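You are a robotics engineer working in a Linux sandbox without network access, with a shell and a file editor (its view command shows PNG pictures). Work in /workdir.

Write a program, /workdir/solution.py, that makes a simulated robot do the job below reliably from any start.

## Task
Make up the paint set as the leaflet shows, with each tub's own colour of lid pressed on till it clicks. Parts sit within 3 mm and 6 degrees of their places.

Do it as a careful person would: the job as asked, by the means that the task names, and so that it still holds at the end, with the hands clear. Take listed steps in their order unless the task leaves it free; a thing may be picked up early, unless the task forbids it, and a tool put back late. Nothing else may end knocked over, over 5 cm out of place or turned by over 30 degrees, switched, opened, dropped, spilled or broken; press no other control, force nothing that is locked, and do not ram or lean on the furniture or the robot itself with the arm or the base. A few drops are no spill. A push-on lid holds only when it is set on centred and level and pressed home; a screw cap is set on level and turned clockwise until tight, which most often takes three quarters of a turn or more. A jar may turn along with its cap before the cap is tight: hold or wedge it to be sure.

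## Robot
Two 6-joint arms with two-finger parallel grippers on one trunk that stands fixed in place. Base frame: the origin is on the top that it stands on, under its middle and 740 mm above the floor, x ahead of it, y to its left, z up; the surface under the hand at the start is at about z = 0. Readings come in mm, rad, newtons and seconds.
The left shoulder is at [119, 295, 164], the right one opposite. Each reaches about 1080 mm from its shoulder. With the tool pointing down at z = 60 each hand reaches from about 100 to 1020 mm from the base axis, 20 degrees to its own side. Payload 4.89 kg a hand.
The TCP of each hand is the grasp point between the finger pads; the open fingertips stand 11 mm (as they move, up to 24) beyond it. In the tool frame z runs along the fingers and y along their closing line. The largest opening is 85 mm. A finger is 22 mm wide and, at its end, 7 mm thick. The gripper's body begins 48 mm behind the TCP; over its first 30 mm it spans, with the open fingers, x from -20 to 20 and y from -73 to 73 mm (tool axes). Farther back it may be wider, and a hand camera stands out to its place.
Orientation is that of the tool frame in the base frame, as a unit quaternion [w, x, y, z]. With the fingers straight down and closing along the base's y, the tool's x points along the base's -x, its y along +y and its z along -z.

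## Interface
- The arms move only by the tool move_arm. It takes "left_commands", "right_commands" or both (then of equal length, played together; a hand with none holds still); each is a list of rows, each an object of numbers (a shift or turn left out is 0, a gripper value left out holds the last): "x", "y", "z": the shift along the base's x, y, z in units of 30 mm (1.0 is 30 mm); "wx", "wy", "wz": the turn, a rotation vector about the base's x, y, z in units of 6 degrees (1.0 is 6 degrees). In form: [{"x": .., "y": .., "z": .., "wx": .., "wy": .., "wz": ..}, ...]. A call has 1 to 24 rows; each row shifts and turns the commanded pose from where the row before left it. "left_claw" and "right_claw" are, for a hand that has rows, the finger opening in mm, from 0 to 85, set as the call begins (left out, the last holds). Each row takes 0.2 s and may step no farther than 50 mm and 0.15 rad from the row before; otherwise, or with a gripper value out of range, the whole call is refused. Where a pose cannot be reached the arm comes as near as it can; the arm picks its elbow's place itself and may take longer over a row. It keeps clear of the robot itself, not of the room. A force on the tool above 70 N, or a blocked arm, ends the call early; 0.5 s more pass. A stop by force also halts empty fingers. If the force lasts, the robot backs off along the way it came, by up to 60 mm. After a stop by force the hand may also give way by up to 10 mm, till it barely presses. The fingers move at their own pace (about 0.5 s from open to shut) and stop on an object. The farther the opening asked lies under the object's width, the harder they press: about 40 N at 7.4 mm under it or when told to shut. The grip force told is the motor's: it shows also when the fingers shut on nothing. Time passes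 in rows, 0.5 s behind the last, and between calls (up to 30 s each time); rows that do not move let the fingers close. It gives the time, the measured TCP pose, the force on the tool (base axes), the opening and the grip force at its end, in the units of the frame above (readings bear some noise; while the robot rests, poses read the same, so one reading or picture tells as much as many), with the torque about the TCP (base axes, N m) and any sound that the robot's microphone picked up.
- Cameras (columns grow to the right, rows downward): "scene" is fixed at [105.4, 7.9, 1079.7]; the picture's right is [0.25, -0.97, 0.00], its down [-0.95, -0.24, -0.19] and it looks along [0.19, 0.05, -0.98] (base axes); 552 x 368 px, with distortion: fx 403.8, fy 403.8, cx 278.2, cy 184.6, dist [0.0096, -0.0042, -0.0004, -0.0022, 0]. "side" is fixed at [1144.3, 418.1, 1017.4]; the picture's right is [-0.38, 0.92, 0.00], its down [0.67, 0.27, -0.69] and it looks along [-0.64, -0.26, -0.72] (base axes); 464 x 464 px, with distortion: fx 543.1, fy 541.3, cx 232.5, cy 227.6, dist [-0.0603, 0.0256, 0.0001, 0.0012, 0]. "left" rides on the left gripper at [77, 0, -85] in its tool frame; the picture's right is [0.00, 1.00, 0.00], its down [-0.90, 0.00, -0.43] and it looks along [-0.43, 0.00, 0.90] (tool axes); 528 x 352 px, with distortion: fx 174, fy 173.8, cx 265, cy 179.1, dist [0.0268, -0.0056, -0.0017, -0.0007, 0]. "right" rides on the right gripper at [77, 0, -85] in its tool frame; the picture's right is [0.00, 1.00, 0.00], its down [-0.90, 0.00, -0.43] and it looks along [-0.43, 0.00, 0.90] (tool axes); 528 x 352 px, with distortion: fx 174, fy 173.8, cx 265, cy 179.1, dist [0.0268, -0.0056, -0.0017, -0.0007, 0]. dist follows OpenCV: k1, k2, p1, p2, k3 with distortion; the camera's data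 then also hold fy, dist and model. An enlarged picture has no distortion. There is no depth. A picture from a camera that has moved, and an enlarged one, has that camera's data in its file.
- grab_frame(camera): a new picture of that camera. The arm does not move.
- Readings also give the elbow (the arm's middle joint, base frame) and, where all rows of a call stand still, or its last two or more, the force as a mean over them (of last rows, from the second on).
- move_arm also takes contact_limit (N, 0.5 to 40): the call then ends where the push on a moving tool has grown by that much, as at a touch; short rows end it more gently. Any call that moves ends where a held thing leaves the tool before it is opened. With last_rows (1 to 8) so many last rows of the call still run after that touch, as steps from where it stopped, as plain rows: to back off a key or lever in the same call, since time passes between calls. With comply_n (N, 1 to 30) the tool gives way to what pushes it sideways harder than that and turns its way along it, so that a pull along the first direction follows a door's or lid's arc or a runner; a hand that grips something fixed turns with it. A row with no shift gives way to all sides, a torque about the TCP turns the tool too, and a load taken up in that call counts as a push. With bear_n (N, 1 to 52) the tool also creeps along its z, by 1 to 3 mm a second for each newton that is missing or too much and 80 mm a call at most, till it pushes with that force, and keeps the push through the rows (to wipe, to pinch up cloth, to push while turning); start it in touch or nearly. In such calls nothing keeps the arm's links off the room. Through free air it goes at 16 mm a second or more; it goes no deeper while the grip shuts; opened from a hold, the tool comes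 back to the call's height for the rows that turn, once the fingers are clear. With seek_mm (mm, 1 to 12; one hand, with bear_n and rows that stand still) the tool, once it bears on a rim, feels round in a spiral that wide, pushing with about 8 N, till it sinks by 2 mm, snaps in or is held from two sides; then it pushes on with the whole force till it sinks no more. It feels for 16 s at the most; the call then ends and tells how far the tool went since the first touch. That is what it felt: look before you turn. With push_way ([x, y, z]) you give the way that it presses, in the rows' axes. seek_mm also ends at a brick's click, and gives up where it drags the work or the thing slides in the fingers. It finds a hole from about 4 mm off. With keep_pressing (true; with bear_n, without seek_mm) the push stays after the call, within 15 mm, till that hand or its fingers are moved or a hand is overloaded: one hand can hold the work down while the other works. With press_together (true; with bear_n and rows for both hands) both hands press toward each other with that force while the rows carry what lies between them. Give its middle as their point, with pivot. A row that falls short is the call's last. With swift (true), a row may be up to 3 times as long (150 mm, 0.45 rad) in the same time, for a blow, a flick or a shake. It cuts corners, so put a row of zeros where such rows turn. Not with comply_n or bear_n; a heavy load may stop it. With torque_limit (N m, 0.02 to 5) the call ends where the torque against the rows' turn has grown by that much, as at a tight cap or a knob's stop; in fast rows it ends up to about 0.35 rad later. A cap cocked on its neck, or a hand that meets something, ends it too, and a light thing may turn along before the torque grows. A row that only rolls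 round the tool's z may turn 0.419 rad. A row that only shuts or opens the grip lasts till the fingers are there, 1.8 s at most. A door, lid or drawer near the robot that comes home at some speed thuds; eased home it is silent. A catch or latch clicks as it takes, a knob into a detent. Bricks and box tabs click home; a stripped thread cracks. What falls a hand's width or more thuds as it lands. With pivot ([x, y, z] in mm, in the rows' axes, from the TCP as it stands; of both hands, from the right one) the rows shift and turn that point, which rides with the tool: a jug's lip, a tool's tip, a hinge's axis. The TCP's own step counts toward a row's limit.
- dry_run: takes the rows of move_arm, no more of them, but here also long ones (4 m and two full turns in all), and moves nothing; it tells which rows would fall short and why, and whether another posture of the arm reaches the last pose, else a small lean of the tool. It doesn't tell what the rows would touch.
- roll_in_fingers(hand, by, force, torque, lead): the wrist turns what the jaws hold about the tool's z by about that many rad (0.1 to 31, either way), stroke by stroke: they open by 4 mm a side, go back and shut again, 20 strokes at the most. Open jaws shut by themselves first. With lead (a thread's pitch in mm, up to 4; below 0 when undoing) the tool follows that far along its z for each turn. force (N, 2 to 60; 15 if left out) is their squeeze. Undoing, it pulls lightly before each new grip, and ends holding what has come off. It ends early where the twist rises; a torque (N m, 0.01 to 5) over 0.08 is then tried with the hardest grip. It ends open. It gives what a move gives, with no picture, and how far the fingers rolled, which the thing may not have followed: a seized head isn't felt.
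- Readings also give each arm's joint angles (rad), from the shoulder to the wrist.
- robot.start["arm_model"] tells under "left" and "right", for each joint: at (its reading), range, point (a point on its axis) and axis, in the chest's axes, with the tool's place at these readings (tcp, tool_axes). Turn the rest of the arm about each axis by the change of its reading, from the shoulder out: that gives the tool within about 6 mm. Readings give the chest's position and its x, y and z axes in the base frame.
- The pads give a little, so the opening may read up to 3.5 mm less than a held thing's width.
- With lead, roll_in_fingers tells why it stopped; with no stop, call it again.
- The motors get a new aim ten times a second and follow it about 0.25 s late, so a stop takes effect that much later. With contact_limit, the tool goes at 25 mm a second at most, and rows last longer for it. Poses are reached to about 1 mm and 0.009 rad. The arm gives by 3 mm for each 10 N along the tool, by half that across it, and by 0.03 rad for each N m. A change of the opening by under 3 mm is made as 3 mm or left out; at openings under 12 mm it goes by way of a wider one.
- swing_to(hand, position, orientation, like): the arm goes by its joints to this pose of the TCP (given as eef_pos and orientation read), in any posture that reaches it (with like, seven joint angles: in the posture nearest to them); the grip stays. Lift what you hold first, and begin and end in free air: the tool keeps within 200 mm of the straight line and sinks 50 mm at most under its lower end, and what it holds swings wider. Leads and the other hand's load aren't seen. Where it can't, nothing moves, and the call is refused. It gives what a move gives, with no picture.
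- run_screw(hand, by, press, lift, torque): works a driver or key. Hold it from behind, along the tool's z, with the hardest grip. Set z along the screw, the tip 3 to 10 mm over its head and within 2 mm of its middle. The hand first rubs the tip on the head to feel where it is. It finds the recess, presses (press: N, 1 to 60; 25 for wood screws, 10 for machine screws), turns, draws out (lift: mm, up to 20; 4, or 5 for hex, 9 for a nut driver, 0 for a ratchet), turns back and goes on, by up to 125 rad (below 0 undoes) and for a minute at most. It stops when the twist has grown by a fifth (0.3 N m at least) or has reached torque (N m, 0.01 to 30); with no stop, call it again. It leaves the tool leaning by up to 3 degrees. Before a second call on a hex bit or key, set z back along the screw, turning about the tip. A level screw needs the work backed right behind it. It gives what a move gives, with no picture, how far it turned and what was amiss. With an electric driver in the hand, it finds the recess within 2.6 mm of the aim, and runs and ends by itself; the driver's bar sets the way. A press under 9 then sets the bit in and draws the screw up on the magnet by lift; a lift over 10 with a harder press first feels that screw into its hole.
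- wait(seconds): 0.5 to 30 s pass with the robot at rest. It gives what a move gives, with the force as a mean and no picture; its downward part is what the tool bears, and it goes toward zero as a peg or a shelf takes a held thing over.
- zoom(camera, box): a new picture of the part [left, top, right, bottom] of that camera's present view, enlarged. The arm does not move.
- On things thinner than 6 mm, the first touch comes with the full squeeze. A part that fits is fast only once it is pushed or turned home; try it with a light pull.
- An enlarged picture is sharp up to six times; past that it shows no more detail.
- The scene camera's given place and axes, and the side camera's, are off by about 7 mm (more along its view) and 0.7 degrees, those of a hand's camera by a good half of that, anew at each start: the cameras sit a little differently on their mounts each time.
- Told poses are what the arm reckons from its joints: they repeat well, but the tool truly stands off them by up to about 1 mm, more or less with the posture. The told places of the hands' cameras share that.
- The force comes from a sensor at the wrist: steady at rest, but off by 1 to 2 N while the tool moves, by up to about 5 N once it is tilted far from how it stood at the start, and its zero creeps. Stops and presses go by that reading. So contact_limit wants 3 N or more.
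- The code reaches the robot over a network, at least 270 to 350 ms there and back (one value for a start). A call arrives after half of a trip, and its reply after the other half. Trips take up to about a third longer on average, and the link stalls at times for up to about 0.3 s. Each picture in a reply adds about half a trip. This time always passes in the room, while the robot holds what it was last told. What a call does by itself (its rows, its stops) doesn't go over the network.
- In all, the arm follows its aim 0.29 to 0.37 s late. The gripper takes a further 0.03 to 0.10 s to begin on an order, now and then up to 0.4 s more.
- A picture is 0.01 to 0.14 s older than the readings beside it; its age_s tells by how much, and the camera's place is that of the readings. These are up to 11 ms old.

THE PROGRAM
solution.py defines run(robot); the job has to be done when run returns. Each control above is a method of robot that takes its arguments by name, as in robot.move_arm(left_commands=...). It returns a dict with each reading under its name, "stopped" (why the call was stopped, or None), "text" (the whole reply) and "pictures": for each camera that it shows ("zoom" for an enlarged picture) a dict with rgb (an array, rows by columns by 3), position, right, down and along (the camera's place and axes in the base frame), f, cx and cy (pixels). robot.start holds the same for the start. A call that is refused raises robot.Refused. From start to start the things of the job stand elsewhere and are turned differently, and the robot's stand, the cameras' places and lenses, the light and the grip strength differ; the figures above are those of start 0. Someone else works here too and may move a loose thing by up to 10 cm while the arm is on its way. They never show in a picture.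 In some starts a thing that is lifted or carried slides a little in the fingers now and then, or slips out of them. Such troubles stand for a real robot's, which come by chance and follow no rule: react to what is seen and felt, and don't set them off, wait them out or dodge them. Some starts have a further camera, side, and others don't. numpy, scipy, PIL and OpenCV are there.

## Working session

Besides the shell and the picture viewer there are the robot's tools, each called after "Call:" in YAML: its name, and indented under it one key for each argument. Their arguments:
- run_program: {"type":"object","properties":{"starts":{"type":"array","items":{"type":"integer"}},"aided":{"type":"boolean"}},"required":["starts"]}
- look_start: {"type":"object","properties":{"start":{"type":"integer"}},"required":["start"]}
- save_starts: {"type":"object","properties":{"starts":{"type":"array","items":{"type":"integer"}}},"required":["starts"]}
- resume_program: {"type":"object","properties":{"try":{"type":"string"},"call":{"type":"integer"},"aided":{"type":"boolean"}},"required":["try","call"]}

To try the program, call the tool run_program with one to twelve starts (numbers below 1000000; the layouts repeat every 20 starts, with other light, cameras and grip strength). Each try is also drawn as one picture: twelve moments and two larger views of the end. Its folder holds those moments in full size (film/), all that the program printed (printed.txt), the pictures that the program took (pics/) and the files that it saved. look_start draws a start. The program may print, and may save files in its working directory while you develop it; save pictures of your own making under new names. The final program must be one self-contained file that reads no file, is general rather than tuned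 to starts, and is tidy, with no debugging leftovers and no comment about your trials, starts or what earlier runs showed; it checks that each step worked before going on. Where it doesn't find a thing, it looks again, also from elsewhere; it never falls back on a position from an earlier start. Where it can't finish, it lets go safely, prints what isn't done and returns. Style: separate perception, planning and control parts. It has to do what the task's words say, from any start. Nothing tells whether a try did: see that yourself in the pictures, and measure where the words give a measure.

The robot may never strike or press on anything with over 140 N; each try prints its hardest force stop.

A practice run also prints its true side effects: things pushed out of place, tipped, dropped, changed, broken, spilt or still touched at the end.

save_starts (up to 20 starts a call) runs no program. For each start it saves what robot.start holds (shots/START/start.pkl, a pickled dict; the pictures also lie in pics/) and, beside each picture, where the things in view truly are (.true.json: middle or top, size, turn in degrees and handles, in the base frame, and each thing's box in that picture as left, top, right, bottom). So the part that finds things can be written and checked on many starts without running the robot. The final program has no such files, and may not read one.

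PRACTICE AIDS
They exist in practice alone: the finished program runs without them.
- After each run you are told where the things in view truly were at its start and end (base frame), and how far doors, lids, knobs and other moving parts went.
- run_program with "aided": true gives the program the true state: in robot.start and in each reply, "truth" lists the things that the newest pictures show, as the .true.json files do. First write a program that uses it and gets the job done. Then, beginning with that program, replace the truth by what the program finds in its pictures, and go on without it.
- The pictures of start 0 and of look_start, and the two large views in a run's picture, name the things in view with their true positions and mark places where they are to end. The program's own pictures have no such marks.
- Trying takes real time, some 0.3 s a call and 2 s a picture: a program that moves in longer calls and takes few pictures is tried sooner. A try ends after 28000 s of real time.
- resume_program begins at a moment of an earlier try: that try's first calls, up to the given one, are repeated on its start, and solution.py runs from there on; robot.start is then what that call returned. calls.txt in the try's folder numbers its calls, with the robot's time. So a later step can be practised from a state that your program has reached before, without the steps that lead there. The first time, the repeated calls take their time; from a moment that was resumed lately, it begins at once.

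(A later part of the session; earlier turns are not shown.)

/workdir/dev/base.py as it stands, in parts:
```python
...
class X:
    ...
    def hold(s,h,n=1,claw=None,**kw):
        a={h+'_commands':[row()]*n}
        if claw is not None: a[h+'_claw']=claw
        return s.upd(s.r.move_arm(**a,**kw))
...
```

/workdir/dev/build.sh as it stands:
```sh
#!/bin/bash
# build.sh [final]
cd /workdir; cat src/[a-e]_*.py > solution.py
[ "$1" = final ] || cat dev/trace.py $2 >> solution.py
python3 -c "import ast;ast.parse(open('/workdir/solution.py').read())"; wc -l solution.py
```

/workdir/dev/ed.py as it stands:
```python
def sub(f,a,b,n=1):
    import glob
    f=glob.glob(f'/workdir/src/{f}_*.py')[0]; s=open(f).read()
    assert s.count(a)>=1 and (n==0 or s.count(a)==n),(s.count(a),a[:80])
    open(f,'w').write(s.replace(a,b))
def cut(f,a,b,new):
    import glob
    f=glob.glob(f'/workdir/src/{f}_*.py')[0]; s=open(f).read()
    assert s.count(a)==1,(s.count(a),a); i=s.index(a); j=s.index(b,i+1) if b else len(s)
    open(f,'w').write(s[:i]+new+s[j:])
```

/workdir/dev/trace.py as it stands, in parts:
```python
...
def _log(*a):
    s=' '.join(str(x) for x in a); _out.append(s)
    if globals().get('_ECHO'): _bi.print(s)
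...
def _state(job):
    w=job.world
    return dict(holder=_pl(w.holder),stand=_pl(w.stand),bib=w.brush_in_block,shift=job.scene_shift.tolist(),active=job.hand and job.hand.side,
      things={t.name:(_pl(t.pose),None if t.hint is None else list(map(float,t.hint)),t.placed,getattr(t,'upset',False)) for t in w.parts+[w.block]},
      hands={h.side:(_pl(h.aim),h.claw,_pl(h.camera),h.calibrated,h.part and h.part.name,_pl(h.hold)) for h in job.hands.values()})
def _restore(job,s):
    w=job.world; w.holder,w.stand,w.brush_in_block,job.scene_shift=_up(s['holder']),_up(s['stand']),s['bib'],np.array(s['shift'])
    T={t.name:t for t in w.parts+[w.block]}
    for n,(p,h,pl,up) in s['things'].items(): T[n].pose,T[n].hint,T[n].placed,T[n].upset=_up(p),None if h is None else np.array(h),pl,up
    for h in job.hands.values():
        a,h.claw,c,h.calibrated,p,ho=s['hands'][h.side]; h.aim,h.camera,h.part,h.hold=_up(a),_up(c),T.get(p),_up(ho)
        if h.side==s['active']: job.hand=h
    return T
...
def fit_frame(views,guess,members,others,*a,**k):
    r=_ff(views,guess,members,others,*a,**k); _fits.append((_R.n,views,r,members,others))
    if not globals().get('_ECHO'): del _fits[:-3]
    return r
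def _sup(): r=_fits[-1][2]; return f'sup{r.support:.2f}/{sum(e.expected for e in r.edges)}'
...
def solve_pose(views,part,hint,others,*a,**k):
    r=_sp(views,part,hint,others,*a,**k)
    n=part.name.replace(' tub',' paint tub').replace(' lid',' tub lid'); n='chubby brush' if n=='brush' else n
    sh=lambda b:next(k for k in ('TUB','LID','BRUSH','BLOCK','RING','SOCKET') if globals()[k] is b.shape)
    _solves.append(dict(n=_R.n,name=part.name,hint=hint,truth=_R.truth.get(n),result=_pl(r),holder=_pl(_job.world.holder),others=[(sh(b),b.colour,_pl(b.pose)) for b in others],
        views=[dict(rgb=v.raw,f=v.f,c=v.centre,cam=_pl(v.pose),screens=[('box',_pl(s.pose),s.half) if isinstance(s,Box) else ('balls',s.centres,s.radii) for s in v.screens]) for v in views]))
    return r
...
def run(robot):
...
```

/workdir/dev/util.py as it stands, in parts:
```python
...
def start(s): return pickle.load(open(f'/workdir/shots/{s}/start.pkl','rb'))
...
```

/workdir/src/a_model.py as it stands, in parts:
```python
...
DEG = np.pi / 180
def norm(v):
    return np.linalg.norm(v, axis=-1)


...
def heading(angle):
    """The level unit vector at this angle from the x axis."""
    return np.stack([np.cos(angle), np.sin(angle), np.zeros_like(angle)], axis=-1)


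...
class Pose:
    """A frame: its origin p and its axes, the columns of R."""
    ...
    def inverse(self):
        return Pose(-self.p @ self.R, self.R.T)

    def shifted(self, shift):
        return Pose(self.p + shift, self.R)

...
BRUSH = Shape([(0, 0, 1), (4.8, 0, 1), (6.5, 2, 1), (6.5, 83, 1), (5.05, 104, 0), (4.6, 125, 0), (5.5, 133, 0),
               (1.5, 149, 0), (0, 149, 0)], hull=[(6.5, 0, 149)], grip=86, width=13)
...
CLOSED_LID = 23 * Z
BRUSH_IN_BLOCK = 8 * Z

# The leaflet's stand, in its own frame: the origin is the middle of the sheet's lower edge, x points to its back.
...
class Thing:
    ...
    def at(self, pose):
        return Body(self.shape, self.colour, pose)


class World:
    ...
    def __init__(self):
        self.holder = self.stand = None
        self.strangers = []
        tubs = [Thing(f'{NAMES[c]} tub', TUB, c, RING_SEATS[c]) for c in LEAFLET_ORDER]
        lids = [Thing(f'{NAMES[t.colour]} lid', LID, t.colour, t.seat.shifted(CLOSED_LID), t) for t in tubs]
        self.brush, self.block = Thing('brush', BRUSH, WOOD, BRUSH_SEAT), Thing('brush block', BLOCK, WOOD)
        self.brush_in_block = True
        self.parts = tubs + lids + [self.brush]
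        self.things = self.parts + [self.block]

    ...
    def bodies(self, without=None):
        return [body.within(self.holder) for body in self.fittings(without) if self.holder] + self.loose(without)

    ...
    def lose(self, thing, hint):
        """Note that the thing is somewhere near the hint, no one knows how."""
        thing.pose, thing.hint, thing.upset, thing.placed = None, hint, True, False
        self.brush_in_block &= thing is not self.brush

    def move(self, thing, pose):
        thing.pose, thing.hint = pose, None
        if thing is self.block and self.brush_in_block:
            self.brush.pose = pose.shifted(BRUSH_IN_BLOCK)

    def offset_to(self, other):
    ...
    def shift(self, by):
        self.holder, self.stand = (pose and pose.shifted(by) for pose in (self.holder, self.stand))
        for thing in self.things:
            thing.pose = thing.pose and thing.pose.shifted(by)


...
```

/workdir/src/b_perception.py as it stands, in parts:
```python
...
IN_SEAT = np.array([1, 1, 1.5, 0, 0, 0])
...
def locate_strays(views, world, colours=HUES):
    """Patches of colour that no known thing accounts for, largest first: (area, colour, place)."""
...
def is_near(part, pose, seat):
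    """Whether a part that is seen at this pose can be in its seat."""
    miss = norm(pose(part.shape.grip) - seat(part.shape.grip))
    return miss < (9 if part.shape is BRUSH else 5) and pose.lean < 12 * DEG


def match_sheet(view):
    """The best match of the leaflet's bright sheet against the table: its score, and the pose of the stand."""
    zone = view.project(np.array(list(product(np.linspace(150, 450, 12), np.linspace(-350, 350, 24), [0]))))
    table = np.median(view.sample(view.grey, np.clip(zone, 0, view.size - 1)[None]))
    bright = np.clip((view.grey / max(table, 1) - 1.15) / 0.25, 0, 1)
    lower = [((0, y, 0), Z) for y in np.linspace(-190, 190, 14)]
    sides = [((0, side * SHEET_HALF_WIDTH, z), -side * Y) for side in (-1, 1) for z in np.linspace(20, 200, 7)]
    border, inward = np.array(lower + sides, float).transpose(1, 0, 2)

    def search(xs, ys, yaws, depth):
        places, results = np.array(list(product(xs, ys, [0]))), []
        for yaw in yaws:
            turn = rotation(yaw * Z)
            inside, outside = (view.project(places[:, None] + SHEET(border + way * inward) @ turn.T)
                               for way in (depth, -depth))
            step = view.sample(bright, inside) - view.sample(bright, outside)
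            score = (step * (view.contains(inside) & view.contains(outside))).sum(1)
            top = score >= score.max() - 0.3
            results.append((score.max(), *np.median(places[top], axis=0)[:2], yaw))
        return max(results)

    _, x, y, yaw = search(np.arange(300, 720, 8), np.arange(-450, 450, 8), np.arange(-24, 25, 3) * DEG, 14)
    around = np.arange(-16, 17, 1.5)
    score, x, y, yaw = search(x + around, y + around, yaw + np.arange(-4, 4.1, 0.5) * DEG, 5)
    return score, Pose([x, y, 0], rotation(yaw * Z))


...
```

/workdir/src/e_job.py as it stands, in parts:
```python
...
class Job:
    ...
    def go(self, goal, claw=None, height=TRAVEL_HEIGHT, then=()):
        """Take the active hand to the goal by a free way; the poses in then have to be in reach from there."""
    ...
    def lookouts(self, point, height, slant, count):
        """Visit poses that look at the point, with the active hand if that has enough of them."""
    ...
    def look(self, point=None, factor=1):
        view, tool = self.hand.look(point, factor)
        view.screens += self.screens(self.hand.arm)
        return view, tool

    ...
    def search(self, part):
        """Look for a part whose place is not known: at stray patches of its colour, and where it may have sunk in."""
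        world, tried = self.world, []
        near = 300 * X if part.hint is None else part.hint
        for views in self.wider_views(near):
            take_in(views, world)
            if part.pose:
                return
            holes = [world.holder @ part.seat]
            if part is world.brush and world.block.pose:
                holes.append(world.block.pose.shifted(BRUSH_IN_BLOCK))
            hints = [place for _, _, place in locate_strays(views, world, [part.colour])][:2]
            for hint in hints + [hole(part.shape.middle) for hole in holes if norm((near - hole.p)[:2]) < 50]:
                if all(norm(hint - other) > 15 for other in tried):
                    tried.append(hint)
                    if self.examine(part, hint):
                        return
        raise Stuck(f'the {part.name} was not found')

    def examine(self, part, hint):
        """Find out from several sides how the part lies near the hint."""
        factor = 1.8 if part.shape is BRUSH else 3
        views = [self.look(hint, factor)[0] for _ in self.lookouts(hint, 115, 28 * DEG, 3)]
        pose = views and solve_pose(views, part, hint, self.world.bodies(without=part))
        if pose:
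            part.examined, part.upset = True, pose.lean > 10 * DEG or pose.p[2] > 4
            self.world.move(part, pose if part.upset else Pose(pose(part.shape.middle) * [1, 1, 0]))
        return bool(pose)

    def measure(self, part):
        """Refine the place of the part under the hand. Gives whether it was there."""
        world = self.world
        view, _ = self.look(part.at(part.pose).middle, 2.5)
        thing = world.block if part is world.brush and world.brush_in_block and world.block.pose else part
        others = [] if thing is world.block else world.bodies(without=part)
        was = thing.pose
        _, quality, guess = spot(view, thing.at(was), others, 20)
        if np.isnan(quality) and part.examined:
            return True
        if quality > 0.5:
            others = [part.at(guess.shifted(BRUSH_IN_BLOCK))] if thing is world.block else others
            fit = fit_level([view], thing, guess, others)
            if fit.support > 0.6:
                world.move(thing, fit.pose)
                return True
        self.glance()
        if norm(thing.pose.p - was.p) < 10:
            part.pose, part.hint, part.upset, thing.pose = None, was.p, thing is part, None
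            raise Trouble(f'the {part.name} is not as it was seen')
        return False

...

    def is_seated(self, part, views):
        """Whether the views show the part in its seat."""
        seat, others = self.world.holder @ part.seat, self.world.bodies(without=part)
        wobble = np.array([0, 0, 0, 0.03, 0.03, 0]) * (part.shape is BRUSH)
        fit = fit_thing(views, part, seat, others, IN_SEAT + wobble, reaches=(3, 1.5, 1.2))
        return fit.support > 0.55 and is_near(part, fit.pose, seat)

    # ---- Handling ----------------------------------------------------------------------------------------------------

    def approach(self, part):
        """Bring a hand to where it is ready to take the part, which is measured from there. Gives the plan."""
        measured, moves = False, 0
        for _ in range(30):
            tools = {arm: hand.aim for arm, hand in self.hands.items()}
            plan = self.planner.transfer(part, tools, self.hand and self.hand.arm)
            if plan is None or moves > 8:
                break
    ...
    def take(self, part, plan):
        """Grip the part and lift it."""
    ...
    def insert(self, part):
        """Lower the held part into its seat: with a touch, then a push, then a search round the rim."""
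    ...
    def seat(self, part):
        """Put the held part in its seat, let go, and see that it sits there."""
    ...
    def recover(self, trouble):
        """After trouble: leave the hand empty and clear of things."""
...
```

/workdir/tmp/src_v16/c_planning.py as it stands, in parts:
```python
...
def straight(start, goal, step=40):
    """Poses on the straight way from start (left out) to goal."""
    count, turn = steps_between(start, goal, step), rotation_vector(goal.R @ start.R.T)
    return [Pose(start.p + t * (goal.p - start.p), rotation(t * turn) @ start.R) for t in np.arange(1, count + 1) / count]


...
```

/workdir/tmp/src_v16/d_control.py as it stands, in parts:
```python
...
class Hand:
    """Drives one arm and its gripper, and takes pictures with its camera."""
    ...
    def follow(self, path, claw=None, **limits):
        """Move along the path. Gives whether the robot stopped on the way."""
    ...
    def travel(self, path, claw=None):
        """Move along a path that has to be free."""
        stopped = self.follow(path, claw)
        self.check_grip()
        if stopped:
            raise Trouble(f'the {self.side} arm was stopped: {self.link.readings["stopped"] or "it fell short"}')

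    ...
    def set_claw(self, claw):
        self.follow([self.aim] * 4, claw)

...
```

Call:
run_program:
  starts: [67,85,61,80,69,63]
  aided: true

```text
start 67: the program ran to its end; ended at 1905 s after 1009 calls; force stops 0; side effects: none; picture: runs/018_start67/film.png
truly, at the start (base frame, mm): paint holder middle [322.0, 60.0, 19.0], turned -88.0 degrees; red paint tub middle [316.0, 258.0, 15.0], turned -65.0 degrees; orange paint tub middle [203.0, 128.0, 15.0], turned 151.0 degrees; yellow paint tub middle [138.0, 173.0, 15.0], turned 154.0 degrees; green paint tub middle [92.0, 231.0, 15.0], turned -82.0 degrees; blue paint tub middle [380.0, 290.0, 15.0], turned -128.0 degrees; purple paint tub middle [355.0, 368.0, 15.0], turned -158.0 degrees; chubby brush middle [446.0, -7.0, 83.0], turned -85.0 degrees; red tub lid middle [440.0, 106.0, 6.0], turned 59.0 degrees; orange tub lid middle [372.0, -119.0, 6.0], turned -127.0 degrees; yellow tub lid middle [341.0, -258.0, 6.0], turned 1.0 degrees; green tub lid middle [249.0, -277.0, 6.0], turned -69.0 degrees; blue tub lid middle [196.0, -91.0, 6.0], turned -87.0 degrees; purple tub lid middle [342.0, -192.0, 6.0], turned 87.0 degrees; brush block middle [446.0, -7.0, 18.0], turned -85.0 degrees; leaflet middle [601.0, 128.0, 133.0], turned -93.0 degrees
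truly, at the end (base frame, mm): paint holder middle [322.0, 60.0, 19.0], turned -88.0 degrees; red paint tub middle [348.0, 143.0, 23.0], turned -80.0 degrees; orange paint tub middle [352.0, 86.0, 23.0], turned 136.0 degrees; yellow paint tub middle [353.0, 28.0, 23.0], turned 124.0 degrees; green paint tub middle [289.0, 140.0, 23.0], turned -112.0 degrees; blue paint tub middle [291.0, 82.0, 23.0], turned -128.0 degrees; purple paint tub middle [294.0, 25.0, 23.0], turned -173.0 degrees; chubby brush middle [438.0, 7.0, 83.0], turned -143.0 degrees; red tub lid middle [348.0, 143.0, 37.0], turned 74.0 degrees; orange tub lid middle [352.0, 86.0, 37.0], turned -96.0 degrees; yellow tub lid middle [353.0, 28.0, 37.0], turned 32.0 degrees; green tub lid middle [289.0, 140.0, 37.0], turned -39.0 degrees; blue tub lid middle [291.0, 82.0, 37.0], turned -56.0 degrees; purple tub lid middle [294.0, 25.0, 37.0], turned 117.0 degrees
Not done: brush.

start 85: the program ran to its end; ended at 1966 s after 1003 calls; force stops 0; side effects: none; picture: runs/018_start85/film.png
truly, at the start (base frame, mm): paint holder middle [199.0, 65.0, 19.0], turned 21.0 degrees; red paint tub middle [422.0, 65.0, 15.0], turned 145.0 degrees; orange paint tub middle [251.0, 339.0, 15.0], turned -40.0 degrees; yellow paint tub middle [503.0, 137.0, 15.0], turned -2.0 degrees; green paint tub middle [416.0, -74.0, 15.0], turned 114.0 degrees; blue paint tub middle [442.0, 233.0, 15.0], turned 82.0 degrees; purple paint tub middle [498.0, 63.0, 15.0], turned -98.0 degrees; chubby brush middle [499.0, -79.0, 83.0], turned -84.0 degrees; red tub lid middle [546.0, -250.0, 6.0], turned 163.0 degrees; orange tub lid middle [459.0, -209.0, 6.0], turned 132.0 degrees; yellow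 tub lid middle [142.0, -96.0, 6.0], turned -114.0 degrees; green tub lid middle [406.0, -313.0, 6.0], turned -18.0 degrees; blue tub lid middle [218.0, -144.0, 6.0], turned 71.0 degrees; purple tub lid middle [316.0, -242.0, 6.0], turned 17.0 degrees; leaflet middle [672.0, 169.0, 133.0], turned -89.0 degrees; brush block middle [499.0, -79.0, 18.0], turned -84.0 degrees
truly, at the end (base frame, mm): paint holder middle [199.0, 65.0, 19.0], turned 21.0 degrees; red paint tub middle [112.0, 65.0, 23.0], turned 175.0 degrees; orange paint tub middle [167.0, 85.0, 23.0], turned -41.0 degrees; yellow paint tub middle [221.0, 105.0, 23.0], turned -32.0 degrees; green paint tub middle [134.0, 8.0, 23.0], turned -141.0 degrees; blue paint tub middle [188.0, 29.0, 23.0], turned 82.0 degrees; purple paint tub middle [242.0, 49.0, 23.0], turned -83.0 degrees; chubby brush middle [530.0, -67.0, 83.0], turned -16.0 degrees; red tub lid middle [112.0, 65.0, 37.0], turned -107.0 degrees; orange tub lid middle [167.0, 85.0, 37.0], turned -169.0 degrees; yellow tub lid middle [221.0, 105.0, 37.0], turned -114.0 degrees; green tub lid middle [134.0, 8.0, 37.0], turned -34.0 degrees; blue tub lid middle [188.0, 29.0, 37.0], turned 85.0 degrees; purple tub lid middle [242.0, 49.0, 37.0], turned 77.0 degrees
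Not done: brush.

start 61: the program ran to its end; ended at 2114 s after 1041 calls; force stops 0; side effects: none; picture: runs/018_start61/film.png
truly, at the start (base frame, mm): paint holder middle [188.0, 152.0, 19.0], turned 150.0 degrees; red paint tub middle [444.0, 269.0, 15.0], turned 7.0 degrees; orange paint tub middle [181.0, 385.0, 15.0], turned 114.0 degrees; yellow paint tub middle [395.0, 345.0, 15.0], turned 78.0 degrees; green paint tub middle [205.0, 309.0, 15.0], turned -95.0 degrees; blue paint tub middle [383.0, 130.0, 15.0], turned -116.0 degrees; purple paint tub middle [465.0, 162.0, 15.0], turned 65.0 degrees; chubby brush middle [400.0, 4.0, 83.0], turned -110.0 degrees; red tub lid middle [119.0, -40.0, 6.0], turned 165.0 degrees; orange tub lid middle [506.0, -110.0, 6.0], turned -179.0 degrees; yellow tub lid middle [291.0, -60.0, 6.0], turned -67.0 degrees; green tub lid middle [535.0, -2.0, 6.0], turned 143.0 degrees; blue tub lid middle [441.0, -198.0, 6.0], turned -83.0 degrees; purple tub lid middle [253.0, -173.0, 6.0], turned 42.0 degrees; leaflet middle [634.0, 255.0, 133.0], turned -93.0 degrees; sealed thickener tub middle [670.0, 640.0, 40.0], turned -78.0 degrees
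truly, at the end (base frame, mm): paint holder middle [188.0, 152.0, 19.0], turned 150.0 degrees; red paint tub middle [245.0, 85.0, 23.0], turned 7.0 degrees; orange paint tub middle [194.0, 113.0, 23.0], turned 100.0 degrees; yellow paint tub middle [143.0, 142.0, 23.0], turned 32.0 degrees; green paint tub middle [274.0, 138.0, 23.0], turned -110.0 degrees; blue paint tub middle [224.0, 166.0, 23.0], turned -100.0 degrees; purple paint tub middle [173.0, 194.0, 23.0], turned 95.0 degrees; chubby brush middle [413.0, 0.0, 83.0], turned -138.0 degrees; red tub lid middle [245.0, 85.0, 37.0], turned 165.0 degrees; orange tub lid middle [194.0, 113.0, 37.0], turned -134.0 degrees; yellow tub lid middle [143.0, 142.0, 37.0], turned -37.0 degrees; green tub lid middle [274.0, 138.0, 37.0], turned 158.0 degrees; blue tub lid middle [224.0, 166.0, 37.0], turned -23.0 degrees; purple tub lid middle [173.0, 194.0, 37.0], turned 116.0 degrees
Not done: brush.

start 80: the program ran to its end; ended at 1882 s after 972 calls; force stops 0; side effects: none; picture: runs/018_start80/film.png
truly, at the start (base frame, mm): paint holder middle [357.0, 199.0, 19.0], turned 1.0 degrees; red paint tub middle [303.0, 315.0, 15.0], turned 59.0 degrees; orange paint tub middle [378.0, -36.0, 15.0], turned 112.0 degrees; yellow paint tub middle [442.0, 307.0, 15.0], turned -9.0 degrees; green paint tub middle [222.0, 56.0, 15.0], turned -45.0 degrees; blue paint tub middle [509.0, 329.0, 15.0], turned -153.0 degrees; purple paint tub middle [189.0, 285.0, 15.0], turned -6.0 degrees; chubby brush middle [491.0, -42.0, 83.0], turned -88.0 degrees; red tub lid middle [527.0, -210.0, 6.0], turned 110.0 degrees; orange tub lid middle [437.0, -267.0, 6.0], turned -3.0 degrees;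 yellow tub lid middle [299.0, -255.0, 6.0], turned -93.0 degrees; green tub lid middle [465.0, -119.0, 6.0], turned -68.0 degrees; blue tub lid middle [266.0, -15.0, 6.0], turned -130.0 degrees; purple tub lid middle [372.0, -126.0, 6.0], turned -69.0 degrees; brush block middle [491.0, -42.0, 18.0], turned -88.0 degrees; leaflet middle [658.0, 141.0, 133.0], turned -87.0 degrees
truly, at the end (base frame, mm): paint holder middle [357.0, 199.0, 19.0], turned 1.0 degrees; red paint tub middle [275.0, 227.0, 23.0], turned 59.0 degrees; orange paint tub middle [333.0, 228.0, 23.0], turned 97.0 degrees; yellow paint tub middle [391.0, 230.0, 23.0], turned -11.0 degrees; green paint tub middle [276.0, 167.0, 23.0], turned -60.0 degrees; blue paint tub middle [334.0, 168.0, 23.0], turned 177.0 degrees; purple paint tub middle [392.0, 169.0, 23.0], turned -21.0 degrees; chubby brush middle [491.0, -66.0, 83.0], turned -105.0 degrees; red tub lid middle [275.0, 227.0, 37.0], turned 170.0 degrees; orange tub lid middle [333.0, 228.0, 37.0], turned 27.0 degrees; yellow tub lid middle [391.0, 230.0, 37.0], turned -35.0 degrees; green tub lid middle [276.0, 167.0, 37.0], turned -38.0 degrees; blue tub lid middle [334.0, 168.0, 37.0], turned -130.0 degrees; purple tub lid middle [392.0, 169.0, 37.0], turned -39.0 degrees
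Not done: brush.

start 69: the program ran to its end; ended at 2241 s after 1109 calls; force stops 0; side effects: none; picture: runs/018_start69/film.png
truly, at the start (base frame, mm): paint holder middle [221.0, 45.0, 19.0], turned -92.0 degrees; red paint tub middle [215.0, 349.0, 15.0], turned 4.0 degrees; orange paint tub middle [32.0, 151.0, 15.0], turned 110.0 degrees; yellow paint tub middle [101.0, 14.0, 15.0], turned -167.0 degrees; green paint tub middle [380.0, 105.0, 15.0], turned -113.0 degrees; blue paint tub middle [367.0, 314.0, 15.0], turned 73.0 degrees; purple paint tub middle [171.0, 258.0, 15.0], turned -91.0 degrees; chubby brush middle [348.0, 31.0, 83.0], turned -99.0 degrees; red tub lid middle [361.0, -131.0, 6.0], turned 15.0 degrees; orange tub lid middle [220.0, -214.0, 6.0], turned -106.0 degrees; yellow tub lid middle [380.0, -195.0, 6.0], turned -112.0 degrees; green tub lid middle [271.0, 244.0, 6.0], turned -130.0 degrees; blue tub lid middle [72.0, -81.0, 6.0], turned -85.0 degrees; purple tub lid middle [96.0, -143.0, 6.0], turned -137.0 degrees; leaflet middle [517.0, 178.0, 133.0], turned -88.0 degrees; brush block middle [348.0, 31.0, 18.0], turned -99.0 degrees
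truly, at the end (base frame, mm): paint holder middle [221.0, 45.0, 19.0], turned -92.0 degrees; red paint tub middle [255.0, 125.0, 23.0], turned -11.0 degrees; orange paint tub middle [253.0, 67.0, 23.0], turned 140.0 degrees; yellow paint tub middle [249.0, 9.0, 23.0], turned 118.0 degrees; green paint tub middle [195.0, 128.0, 23.0], turned -97.0 degrees; blue paint tub middle [193.0, 69.0, 23.0], turned 73.0 degrees; purple paint tub middle [190.0, 11.0, 23.0], turned -106.0 degrees; chubby brush middle [343.0, 21.0, 83.0], turned -85.0 degrees; red tub lid middle [255.0, 125.0, 37.0], turned 30.0 degrees; orange tub lid middle [253.0, 67.0, 37.0], turned -75.0 degrees; yellow tub lid middle [249.0, 9.0, 37.0], turned -82.0 degrees; green tub lid middle [195.0, 128.0, 37.0], turned -130.0 degrees; blue tub lid middle [193.0, 69.0, 37.0], turned 144.0 degrees; purple tub lid middle [190.0, 11.0, 37.0], turned -167.0 degrees
Not done: brush.

start 63: the program ran to its end; ended at 2059 s after 1043 calls; force stops 0; side effects: none; picture: runs/018_start63/film.png
truly, at the start (base frame, mm): paint holder middle [235.0, 129.0, 19.0], turned -57.0 degrees; red paint tub middle [423.0, 220.0, 15.0], turned 121.0 degrees; orange paint tub middle [504.0, 229.0, 15.0], turned -41.0 degrees; yellow paint tub middle [257.0, 322.0, 15.0], turned -47.0 degrees; green paint tub middle [401.0, 275.0, 15.0], turned 165.0 degrees; blue paint tub middle [487.0, 105.0, 15.0], turned 11.0 degrees; purple paint tub middle [418.0, 49.0, 15.0], turned -11.0 degrees; chubby brush middle [515.0, -67.0, 83.0], turned -95.0 degrees; red tub lid middle [361.0, -196.0, 6.0], turned 178.0 degrees; orange tub lid middle [287.0, -77.0, 6.0], turned -154.0 degrees; yellow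 tub lid middle [207.0, -154.0, 6.0], turned -94.0 degrees; green tub lid middle [220.0, -239.0, 6.0], turned 125.0 degrees; blue tub lid middle [407.0, -69.0, 6.0], turned 4.0 degrees; purple tub lid middle [437.0, -210.0, 6.0], turned -70.0 degrees; brush block middle [515.0, -67.0, 18.0], turned -95.0 degrees; leaflet middle [672.0, 98.0, 133.0], turned -91.0 degrees
truly, at the end (base frame, mm): paint holder middle [235.0, 131.0, 19.0], turned -56.0 degrees; red paint tub middle [215.0, 216.0, 23.0], turned 145.0 degrees; orange paint tub middle [247.0, 167.0, 23.0], turned -27.0 degrees; yellow paint tub middle [279.0, 119.0, 23.0], turned -62.0 degrees; green paint tub middle [165.0, 183.0, 23.0], turned -180.0 degrees; blue paint tub middle [196.0, 135.0, 23.0], turned 41.0 degrees; purple paint tub middle [228.0, 86.0, 23.0], turned 3.0 degrees; chubby brush middle [513.0, -76.0, 83.0], turned -67.0 degrees; red tub lid middle [215.0, 216.0, 37.0], turned -122.0 degrees; orange tub lid middle [247.0, 167.0, 37.0], turned -142.0 degrees; yellow tub lid middle [279.0, 119.0, 37.0], turned -80.0 degrees; green tub lid middle [165.0, 183.0, 37.0], turned -158.0 degrees; blue tub lid middle [196.0, 135.0, 37.0], turned 35.0 degrees; purple tub lid middle [228.0, 86.0, 37.0], turned -25.0 degrees
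Not done: brush.
```

```bash
cd /workdir; for s in 67 80; do echo == $s; grep -n "prepare\|FAKE\|MOVED\|##" runs/018_start$s/trace.txt | cut -c1-220 | head -30;  sed -n '/DROP brush/,$p' runs/018_start$s/trace.txt | cut -c1-230 | head -40; done
```

```text
== 67
2:  [25] t58.8 prepare: shift [-17.5 -10.7   0. ] missing [] strangers []
3:  [25] t58.8 prepare: stand [508.5, 134.8, 0.0] lean0 yaw-2 TRUE {'name': 'leaflet', 'centre': [601.0, 128.0, 133.0], 'size': [420.0, 193.0, 265.0], 'yaw': -93.0, 'tilt': 0, 'foot_top_z': [0.0, 265.0]}
4:   FAKE move holder [-16.  43.   0.]
16:   FAKE move holder [-51.  44.   0.]
22:   FAKE move red tub [-32. -25.   0.]
23:  [87] MOVED red tub [283. 232.   0.] -> [316. 257.   0.]
46:   FAKE move green tub [ 43. -89.   0.]
48:## Trouble: the fingers did not close on the green tub.
66:   FAKE move orange lid [ 29. -87.   0.]
68:## Trouble: the fingers did not close on the orange lid.
81:   FAKE move holder [-26.  31.   0.]
94:   FAKE move blue lid [-33. -80.   0.]
96:  [318] MOVED blue lid [ 163. -171.    0.] -> [198. -91.   0.]
112:   FAKE move brush block [-15. -94.   0.]
113:  [360] MOVED brush block [ 431. -102.    0.] -> [447.  -6.   0.]
117:## Trouble: the brush slipped out of the fingers.
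126:## Trouble: the brush was not found.
136:## Trouble: the brush was not found.
151:## Trouble: the brush was not found.
160:## Trouble: the brush was not found.
167:  [819] MOVED brush block [447.  -5.  -0.] -> [437.   8.  -0.]
174:## Trouble: the brush was not found.
183:## Trouble: the brush was not found.
184:## Not done: brush.
   DROP brush into block
## Trouble: the brush slipped out of the fingers.
  [387] t640.7 examine: brush hint [411. -61.  16.] -> None TRUE [449.0, -8.0, 83.0] tilt0 z[8.0, 157.0]
  [396] t657.9 examine: brush hint [446.  -6.  82.] -> None TRUE [449.0, -8.0, 83.0] tilt0 z[8.0, 157.0]
  [409] t685.8 examine: brush hint [488.  45.  16.] -> None TRUE [448.0, -5.0, 83.0] tilt0 z[8.0, 157.0]
  [418] t705.4 survey: stand [508.5, 134.8, 0.0] lean0 yaw-2
  [442] t753.0 examine: brush hint [477. -86.  16.] -> None TRUE [448.0, -5.0, 83.0] tilt0 z[8.0, 157.0]
  [451] t770.0 examine: brush hint [ 507. -163.   16.] -> None TRUE [448.0, -5.0, 83.0] tilt0 z[8.0, 157.0]
  [467] t801.4 examine: brush hint [ 600. -151.   16.] -> None TRUE [448.0, -5.0, 83.0] tilt0 z[8.0, 157.0]
  [477] t819.8 examine: brush hint [359. -21.  16.] -> None TRUE [445.0, -1.0, 83.0] tilt5 z[8.0, 158.0]
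## Trouble: the brush was not found.
  [491] t844.9 examine: brush hint [443.  76.  16.] -> None TRUE [440.0, -5.0, 83.0] tilt5 z[8.0, 158.0]
  [501] t864.2 examine: brush hint [446.  59.  16.] -> None TRUE [444.0, -6.0, 83.0] tilt0 z[8.0, 157.0]
  [511] t883.9 examine: brush hint [448.  -5.  82.] -> None TRUE [444.0, -6.0, 83.0] tilt0 z[8.0, 157.0]
  [524] t910.3 examine: brush hint [440. -68.  16.] -> None TRUE [440.0, -8.0, 83.0] tilt5 z[8.0, 158.0]
  [533] t932.6 survey: stand [508.5, 134.8, 0.0] lean0 yaw-2
  [557] t979.3 examine: brush hint [467. -91.  16.] -> None TRUE [440.0, -8.0, 83.0] tilt5 z[8.0, 158.0]
  [566] t995.0 examine: brush hint [ 490. -179.   16.] -> None TRUE [440.0, -8.0, 83.0] tilt5 z[8.0, 158.0]
  [581] t1021.4 examine: brush hint [523. -98.  16.] -> None TRUE [440.0, -8.0, 83.0] tilt5 z[8.0, 158.0]
  [590] t1035.5 examine: brush hint [ 580. -159.   16.] -> None TRUE [440.0, -8.0, 83.0] tilt5 z[8.0, 158.0]
## Trouble: the brush was not found.
  [598] t1051.6 is_seated: yellow lid True off [-0.3 -0.  -0.4] lean 0.0 sup0.71/55 TRUE [353.0, 28.0, 37.0] tilt0 z[31.0, 43.0]
  [598] t1051.6 is_seated: orange lid True off [-0.1  0.6 -0.2] lean 0.0 sup0.74/54 TRUE [352.0, 86.0, 37.0] tilt0 z[31.0, 43.0]
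  [598] t1051.6 is_seated: red lid True off [ 0.7 -0.3 -1. ] lean 0.0 sup0.63/57 TRUE [348.0, 143.0, 37.0] tilt0 z[31.0, 43.0]
  [598] t1051.6 is_seated: purple lid True off [-0.4 -0.3 -1.7] lean 0.0 sup0.75/55 TRUE [294.0, 25.0, 37.0] tilt0 z[31.0, 43.0]
  [598] t1051.6 is_seated: blue lid True off [-0.9 -0.3  0. ] lean 0.0 sup0.72/57 TRUE [291.0, 82.0, 37.0] tilt0 z[31.0, 43.0]
  [598] t1051.6 is_seated: green lid True off [-1.2 -0.  -0.2] lean 0.0 sup0.73/71 TRUE [289.0, 140.0, 37.0] tilt0 z[31.0, 43.0]
  [611] t1070.7 examine: brush hint [372. -43.  16.] -> None TRUE [445.0, -5.0, 83.0] tilt0 z[8.0, 157.0]
  [621] t1090.3 examine: brush hint [397. -29.  16.] -> None TRUE [444.0, -7.0, 83.0] tilt1 z[8.0, 157.0]
  [631] t1109.8 examine: brush hint [445.  -3.  82.] -> None TRUE [445.0, -7.0, 83.0] tilt0 z[8.0, 157.0]
  [643] t1134.8 survey: stand [508.5, 134.8, 0.0] lean0 yaw-2
  [667] t1181.1 examine: brush hint [474. -90.  16.] -> None TRUE [445.0, -7.0, 83.0] tilt0 z[8.0, 157.0]
  [676] t1196.6 examine: brush hint [ 504. -171.   16.] -> None TRUE [445.0, -7.0, 83.0] tilt0 z[8.0, 157.0]
  [692] t1227.0 examine: brush hint [ 594. -153.   16.] -> None TRUE [444.0, -6.0, 83.0] tilt0 z[8.0, 157.0]
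  [702] t1245.2 examine: brush hint [358. -22.  16.] -> None TRUE [442.0, -2.0, 83.0] tilt5 z[8.0, 158.0]
## Trouble: the brush was not found.
  [716] t1269.1 examine: brush hint [439.  73.  16.] -> None TRUE [439.0, -6.0, 83.0] tilt5 z[8.0, 158.0]
  [726] t1288.2 examine: brush hint [446.  -7.  82.] -> None TRUE [439.0, -6.0, 83.0] tilt5 z[8.0, 158.0]
  [740] t1320.3 examine: brush hint [422. -68.  16.] -> None TRUE [441.0, -4.0, 83.0] tilt5 z[8.0, 158.0]
  [749] t1344.8 survey: stand [508.5, 134.8, 0.0] lean0 yaw-2
== 80
2:  [25] t56.8 prepare: shift [-19.6   5.4   0. ] missing [] strangers []
3:  [25] t56.8 prepare: stand [560.0, 134.5, 0.0] lean0 yaw4 TRUE {'name': 'leaflet', 'centre': [658.0, 141.0, 133.0], 'size': [420.0, 193.0, 265.0], 'yaw': -87.0, 'tilt': 0, 'foot_top_z': [0.0, 265.0]}
4:   FAKE move holder [ 33. -68.   0.]
16:   FAKE move holder [ 31. -89.   0.]
22:   FAKE move red tub [12. 48.  0.]
24:  [99] MOVED red tub [317. 363.   0.] -> [304. 315.   0.]
48:   FAKE move green tub [-45.  22.   0.]
50:## Trouble: the fingers did not close on the green tub.
68:   FAKE move orange lid [ 47. -69.   0.]
70:## Trouble: the fingers did not close on the orange lid.
82:   FAKE move holder [-47.  83.   0.]
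83:## Trouble: the red lid cannot be seated as it is held.
104:   FAKE move blue lid [44.  8.  0.]
105:  [353] MOVED blue lid [310.  -7.   0.] -> [266. -16.   0.]
122:   FAKE move brush block [ 15. -68.   0.]
123:  [396] MOVED brush block [ 506. -111.    0.] -> [492. -42.   0.]
127:## Trouble: the brush slipped out of the fingers.
135:## Trouble: the brush was not found.
144:## Trouble: the brush was not found.
159:## Trouble: the brush was not found.
165:## Trouble: the brush was not found.
177:## Trouble: the brush was not found.
182:  [919] MOVED brush block [484. -53.  -0.] -> [476. -61.  -0.]
186:## Trouble: the brush was not found.
187:## Not done: brush.
   DROP brush into block
## Trouble: the brush slipped out of the fingers.
  [424] t739.5 examine: brush hint [544. -13.  16.] -> None TRUE [486.0, -38.0, 83.0] tilt5 z[8.0, 158.0]
  [434] t761.6 examine: brush hint [491. -42.  82.] -> None TRUE [486.0, -38.0, 83.0] tilt5 z[8.0, 158.0]
  [448] t795.7 examine: brush hint [424.  25.  16.] -> None TRUE [489.0, -41.0, 83.0] tilt0 z[8.0, 157.0]
  [457] t811.6 examine: brush hint [448.  -1.  16.] -> None TRUE [486.0, -41.0, 83.0] tilt1 z[8.0, 157.0]
  [466] t831.0 survey: stand [560.0, 134.5, 0.0] lean0 yaw4
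  [490] t877.3 examine: brush hint [ 525. -128.   16.] -> None TRUE [486.0, -41.0, 83.0] tilt0 z[8.0, 157.0]
  [499] t895.1 examine: brush hint [ 565. -219.   16.] -> None TRUE [486.0, -41.0, 83.0] tilt0 z[8.0, 157.0]
## Trouble: the brush was not found.
  [517] t924.4 examine: brush hint [514.  13.  16.] -> None TRUE [484.0, -38.0, 83.0] tilt5 z[8.0, 158.0]
  [526] t940.5 examine: brush hint [487. -41.  82.] -> None TRUE [484.0, -38.0, 83.0] tilt5 z[8.0, 158.0]
  [539] t965.5 examine: brush hint [443. -80.  16.] -> None TRUE [480.0, -42.0, 83.0] tilt5 z[8.0, 158.0]
  [548] t987.7 survey: stand [560.0, 134.5, 0.0] lean0 yaw4
  [572] t1034.2 examine: brush hint [ 518. -129.   16.] -> None TRUE [480.0, -42.0, 83.0] tilt5 z[8.0, 158.0]
  [582] t1054.3 examine: brush hint [ 550. -218.   16.] -> None TRUE [480.0, -42.0, 83.0] tilt5 z[8.0, 158.0]
  [595] t1079.2 examine: brush hint [538.  11.  16.] -> None TRUE [485.0, -44.0, 83.0] tilt0 z[8.0, 157.0]
  [608] t1106.4 examine: brush hint [ 543. -142.   16.] -> None TRUE [484.0, -43.0, 83.0] tilt0 z[8.0, 157.0]
## Trouble: the brush was not found.
  [616] t1123.8 is_seated: yellow lid True off [0.6 0.2 0.1] lean 0.0 sup1.00/56 TRUE [391.0, 230.0, 37.0] tilt0 z[31.0, 43.0]
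  [616] t1123.8 is_seated: orange lid True off [0.4 0.1 0.7] lean 0.0 sup1.00/56 TRUE [333.0, 228.0, 37.0] tilt0 z[31.0, 43.0]
  [616] t1123.8 is_seated: red lid True off [ 0.6 -0.1  0.3] lean 0.0 sup1.00/57 TRUE [275.0, 227.0, 37.0] tilt0 z[31.0, 43.0]
  [616] t1123.8 is_seated: purple lid True off [ 0.4 -0.7  0.7] lean 0.0 sup1.00/55 TRUE [392.0, 169.0, 37.0] tilt0 z[31.0, 43.0]
  [616] t1123.8 is_seated: blue lid True off [ 0.3 -0.3  0.5] lean 0.0 sup1.00/54 TRUE [334.0, 168.0, 37.0] tilt0 z[31.0, 43.0]
  [616] t1123.8 is_seated: green lid True off [ 0.6 -0.4  0.3] lean 0.0 sup1.00/61 TRUE [276.0, 167.0, 37.0] tilt0 z[31.0, 43.0]
  [628] t1139.7 examine: brush hint [447. -97.  16.] -> None TRUE [482.0, -45.0, 83.0] tilt1 z[8.0, 157.0]
  [637] t1155.1 examine: brush hint [485. -44.  82.] -> None TRUE [483.0, -45.0, 83.0] tilt0 z[8.0, 157.0]
  [650] t1179.5 examine: brush hint [509.   8.  16.] -> None TRUE [483.0, -42.0, 83.0] tilt5 z[8.0, 157.0]
  [659] t1201.9 survey: stand [560.0, 134.5, 0.0] lean0 yaw4
  [683] t1247.8 examine: brush hint [ 523. -134.   16.] -> None TRUE [483.0, -42.0, 83.0] tilt5 z[8.0, 157.0]
  [693] t1266.0 examine: brush hint [ 558. -213.   16.] -> None TRUE [483.0, -42.0, 83.0] tilt5 z[8.0, 157.0]
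  [706] t1290.9 examine: brush hint [539.   7.  16.] -> None TRUE [484.0, -48.0, 83.0] tilt0 z[8.0, 157.0]
  [719] t1318.6 examine: brush hint [ 541. -147.   16.] -> None TRUE [483.0, -47.0, 83.0] tilt0 z[8.0, 157.0]
## Trouble: the brush was not found.
  [733] t1344.5 examine: brush hint [477.  12.  16.] -> None TRUE [480.0, -48.0, 83.0] tilt0 z[8.0, 157.0]
  [743] t1367.0 examine: brush hint [484. -47.  82.] -> None TRUE [480.0, -48.0, 83.0] tilt0 z[8.0, 157.0]
  [757] t1401.0 examine: brush hint [ 473. -116.   16.] -> None TRUE [479.0, -51.0, 83.0] tilt0 z[8.0, 157.0]
  [766] t1428.8 survey: stand [560.0, 134.5, 0.0] lean0 yaw4
  [787] t1473.2 examine: brush hint [565. -81.  16.] -> None TRUE [484.0, -54.0, 83.0] tilt5 z[8.0, 158.0]
## Trouble: the brush was not found.
```

```bash
cd /workdir; cat > tmp/e2.py <<'EOF'
import sys; sys.path.insert(0,'dev')
from ed import *
sub('a','BRUSH_IN_BLOCK = 8 * Z\n','BLOCK_HOLE = Pose(8 * Z)\n')
sub('a','''        self.brush_in_block = True
''','''        self.brush_in_block = BLOCK_HOLE        # its pose in the block's frame, or None once it is out
''')
sub('a','''        self.brush_in_block &= thing is not self.brush
''','''        if thing is self.brush:
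            self.brush_in_block = None
''')
sub('a','''            self.brush.pose = pose.shifted(BRUSH_IN_BLOCK)
''','''            self.brush.pose = pose @ self.brush_in_block
        elif thing is self.brush and self.block.pose and norm(pose.p - self.block.pose(BLOCK_HOLE.p)) < 8:
            self.brush_in_block = self.block.pose.inverse() @ pose

    def holes(self, part):
        """The poses at which the part may have sunk into something."""
        block = [self.block.pose @ BLOCK_HOLE] if part is self.brush and self.block.pose else []
        return [self.holder @ part.seat] + block
''')
sub('b','''def match_sheet(view):''','''def locate_in_hole(views, part, hole, others, reaches=(3, 1.5, 1.2)):
    """The pose of a part that stands in this hole or seat; None if the views do not show it there."""
    wobble = np.array([0, 0, 0, 0.03, 0.03, 0]) * (part.shape is BRUSH)
    fit = fit_frame(views, hole, [part.at(Pose(np.zeros(3)))], others, IN_SEAT + wobble, reaches)
    return fit.pose if fit.support > 0.55 and is_near(part, fit.pose, hole) else None


def locate_upset(views, world, part, hint):
    """The pose of a part that fell or was set down near the hint; None if the views do not show it."""
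    others = world.bodies(without=part)
    for hole in world.holes(part):
        if part.shape is BRUSH and norm((hint - hole.p)[:2]) < 80:
            if pose := locate_in_hole(views, part, hole, others, reaches=(8, 4, 2, 1.2)):
                return pose
    return solve_pose(views, part, hint, others)


def match_sheet(view):''')
cut('e','''            holes = [world.holder @ part.seat]''','''                if all(norm(hint - other) > 15''','''            hints = [hole(part.shape.middle) for hole in world.holes(part) if norm((near - hole.p)[:2]) < 50]
            for hint in [place for _, _, place in locate_strays(views, world, [part.colour])][:2] + hints:
''')
cut('e','''        factor = 1.8 if part.shape is BRUSH else 3
''','''        if pose:
            part.examined''','''        height, slant, factor = (200, 36 * DEG, 2.2) if part.shape is BRUSH else (115, 28 * DEG, 3)
        views = [self.look(hint, factor)[0] for _ in self.lookouts(hint, height, slant, 3)]
        pose = views and locate_upset(views, self.world, part, hint)
''')
sub('e','part.at(guess.shifted(BRUSH_IN_BLOCK))','part.at(guess @ world.brush_in_block)')
cut('e','''        seat, others = self.world.holder @ part.seat''','''
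    # ---- Handling''','''        return bool(locate_in_hole(views, part, self.world.holder @ part.seat, self.world.bodies(without=part)))
''')
EOF
python3 tmp/e2.py; grep -n "BRUSH_IN_BLOCK\|brush_in_block" src/*.py dev/*.py
sed -i "s/bib=w.brush_in_block/bib=_pl(w.brush_in_block)/; s/_up(s\['stand'\]),s\['bib'\],/_up(s['stand']),(BLOCK_HOLE if s['bib'] is True else _up(s['bib'] or None)),/" dev/trace.py
cat dev/resume.py; grep -n "DROP brush" -B4 -A2 runs/018_start{67,80,69}/trace.txt | cut -c1-200; sed -n 372,380p runs/018_start67/calls.txt | cut -c1-150
```

```text
src/a_model.py:308:        self.brush_in_block = BLOCK_HOLE        # its pose in the block's frame, or None once it is out
src/a_model.py:336:            self.brush_in_block = None
src/a_model.py:340:        if thing is self.block and self.brush_in_block:
src/a_model.py:341:            self.brush.pose = pose @ self.brush_in_block
src/a_model.py:343:            self.brush_in_block = self.block.pose.inverse() @ pose
src/b_perception.py:288:        others = [] if thing is world.block and world.brush_in_block else world.bodies(without=thing)
src/e_job.py:194:        thing = world.block if part is world.brush and world.brush_in_block and world.block.pose else part
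src/e_job.py:201:            others = [part.at(guess @ world.brush_in_block)] if thing is world.block else others
dev/settle.py:44:        if k==12: w.brush_in_block=False
dev/st.py:6:    w=World(); w.holder,w.stand,w.brush_in_block=UP(s['holder']),UP(s['stand']),s['bib']; T={t.name:t for t in w.parts+[w.block]}
dev/trace.py:18:    return dict(holder=_pl(w.holder),stand=_pl(w.stand),bib=w.brush_in_block,shift=job.scene_shift.tolist(),active=job.hand and job.hand.side,
dev/trace.py:22:    w=job.world; w.holder,w.stand,w.brush_in_block,job.scene_shift=_up(s['holder']),_up(s['stand']),s['bib'],np.array(s['shift'])
"""resume.py RUN N [body.py ...]: build solution.py that goes on from the state after call N of RUN"""
import sys,os,pickle,subprocess,numpy as np
d,n=sys.argv[1],int(sys.argv[2]); rec=pickle.load(open(d+'/rec.pkl','rb')); state=pickle.load(open(d+'/states.pkl','rb'))[n]
pl=lambda x: x.tolist() if isinstance(x,np.ndarray) else float(x) if isinstance(x,np.floating) else {k:pl(v) for k,v in x.items()} if isinstance(x,dict) else [pl(v) for v in x] if isinstance(x,(list,tuple)) else bool(x) if isinstance(x,np.bool_) else x
S=rec[0][2]; truth={}; readings={}
for _,_,r in rec[:n+1]:
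    for t in r.get('truth',[]): truth[t['name']]=t
    if 'left_eef_pos' in r: readings={k:v for k,v in r.items() if k.startswith(('left_','right_'))}
R=dict(arm_model=S['arm_model'],pictures={k:dict(S['pictures'][k],shape=S['pictures'][k].get('shape',(352,528,3))) for k in ('left','right')},truth=truth,readings=readings,state=state)
open('/workdir/tmp/_resume.py','w').write('\n_RESUME='+repr(pl(R))+'\n'+''.join(open(f).read() for f in sys.argv[3:]))
subprocess.run(['/workdir/dev/build.sh','dev','/workdir/tmp/_resume.py'])
runs/018_start67/trace.txt-112-   FAKE move brush block [-15. -94.   0.]
runs/018_start67/trace.txt-113-  [360] MOVED brush block [ 431. -102.    0.] -> [447.  -6.   0.]
runs/018_start67/trace.txt-114-  [366] t610.3 measure: brush [447.1, -6.4, 8.0] lean0 yaw0 sup0.98/46 TRUE [446.0, -7.0, 83.0] tilt0 z[8.0, 157.0]
runs/018_start67/trace.txt-115-    [369] t616.3 lim 5 [446.6, -6.3, 115.1] F [0.6, 0.3, 0.6] gap 28.8 
runs/018_start67/trace.txt:116:   DROP brush into block
runs/018_start67/trace.txt-117-## Trouble: the brush slipped out of the fingers.
runs/018_start67/trace.txt-118-  [387] t640.7 examine: brush hint [411. -61.  16.] -> None TRUE [449.0, -8.0, 83.0] tilt0 z[8.0, 157.0]
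--
runs/018_start80/trace.txt-122-   FAKE move brush block [ 15. -68.   0.]
runs/018_start80/trace.txt-123-  [396] MOVED brush block [ 506. -111.    0.] -> [492. -42.   0.]
runs/018_start80/trace.txt-124-  [402] t703.8 measure: brush [491.1, -42.4, 8.0] lean0 yaw0 sup0.98/45 TRUE [491.0, -42.0, 83.0] tilt0 z[8.0, 157.0]
runs/018_start80/trace.txt-125-    [405] t709.8 lim 5 [491.0, -42.4, 114.0] F [-0.2, 0.8, 0.0] gap 28.8 
runs/018_start80/trace.txt:126:   DROP brush into block
runs/018_start80/trace.txt-127-## Trouble: the brush slipped out of the fingers.
runs/018_start80/trace.txt-128-  [424] t739.5 examine: brush hint [544. -13.  16.] -> None TRUE [486.0, -38.0, 83.0] tilt5 z[8.0, 158.0]
--
runs/018_start69/trace.txt-158-  [438] t803.8 is_seated: green lid True off [-0.4  0.1  0.4] lean 0.0 sup1.00/31 TRUE [195.0, 128.0, 37.0] tilt0 z[31.0, 43.0]
runs/018_start69/trace.txt-159-   FAKE move brush block [90. 18.  0.]
runs/018_start69/trace.txt-160-  [444] t810.7 measure: brush [347.5, 30.9, 8.0] lean0 yaw0 sup1.00/46 TRUE [348.0, 31.0, 83.0] tilt0 z[8.0, 157.0]
runs/018_start69/trace.txt-161-    [447] t816.8 lim 5 [347.3, 30.7, 115.1] F [-0.4, -0.3, 0.5] gap 28.7 
runs/018_start69/trace.txt:162:   DROP brush into block
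runs/018_start69/trace.txt-163-## Trouble: the brush slipped out of the fingers.
runs/018_start69/trace.txt-164-  [465] t841.6 examine: brush hint [383.  86.  16.] -> None TRUE [346.0, 35.0, 83.0] tilt5 z[8.0, 158.0]
372 621.8 s move_arm
373 623.8 s move_arm
374 625.8 s move_arm
375 626.9 s move_arm
376 627.3 s dry_run
377 629.1 s move_arm
378 629.4 s grab_frame
379 630.2 s dry_run
380 632.0 s move_arm
```

```bash
cd /workdir; cat > tmp/b_brush.py <<'EOF'

_done=set(); _mode=[None]; _rng=None
_sh=Hand.shift
def _shift(self,by,step=30):
    if self.part and self.part.name=='brush' and step==15 and 'b' not in _done:
        _done.add('b'); _sh(self,np.array([_rng.uniform(-1,1),_rng.uniform(-1,1),_rng.uniform(8,24)]),step); self.set_claw(30)
        _log('   DROP brush into block'); self.follow(straight(self.aim,self.aim.shifted(85*Z),20)); self.set_claw(4); self.travel([self.aim])
    return _sh(self,by,step)
Hand.shift=_shift
_hv=Job.hover
def _hover(self,part):
    hand=self.hand
    if part.shape is BRUSH and _mode:
        mode=_mode.pop()
        if mode is None: return _hv(self,part)
        if mode=='socket': _hv(self,part); hand.shift(-_rng.uniform(0,25)*Z)
        else:
            for _ in range(40):
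                w=self.world
                place=w.holder(np.array([_rng.uniform(-80,130),_rng.uniform(-45,45),0])) if mode=='holder' else w.block.pose.p+_rng.uniform(6,35)*heading(np.array(_rng.uniform(0,6.3)))
                goal=Pose([*(place-hand.aim.R@hand.hold.p)[:2],hand.aim.p[2]],hand.aim.R)
                try: self.go(goal); break
                except Blocked: pass
            self.planner.refused.clear()
        hand.follow([hand.aim]*3,40); hand.follow(straight(hand.aim,hand.aim.shifted(40*Z),20)); hand.set_claw(4)
        _log('   DROP brush over',mode); hand.travel([hand.aim])
    return _hv(self,part)
Job.hover=_hover
def _body(job,T):
    global _rng
    _rng=np.random.default_rng(int(abs(job.link.robot.start['left_eef_pos'][0])*10))
    job.run(); b=job.world.brush
    for mode in ('holder','block','holder','socket','holder'):
        if not all(p.placed for p in job.world.parts): break
        _log('==== LAB',mode); _mode[:]=[mode]
        b.placed=False; b.upset=True; b.examined=True; job.world.move(b,job.world.holder@b.seat)
        try:
            plan=job.approach(b); job.take(b,plan); job.seat(b)
        except Trouble as t: job.recover(t)
        job.run()
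_lu=locate_upset
def locate_upset(views,world,part,hint):
    n=len(_solves); r=_lu(views,world,part,hint)
    if len(_solves)==n: _log('   in hole',_sup())
    return r
EOF
dev/build.sh dev tmp/b_brush.py
```

```text
2038 solution.py
```

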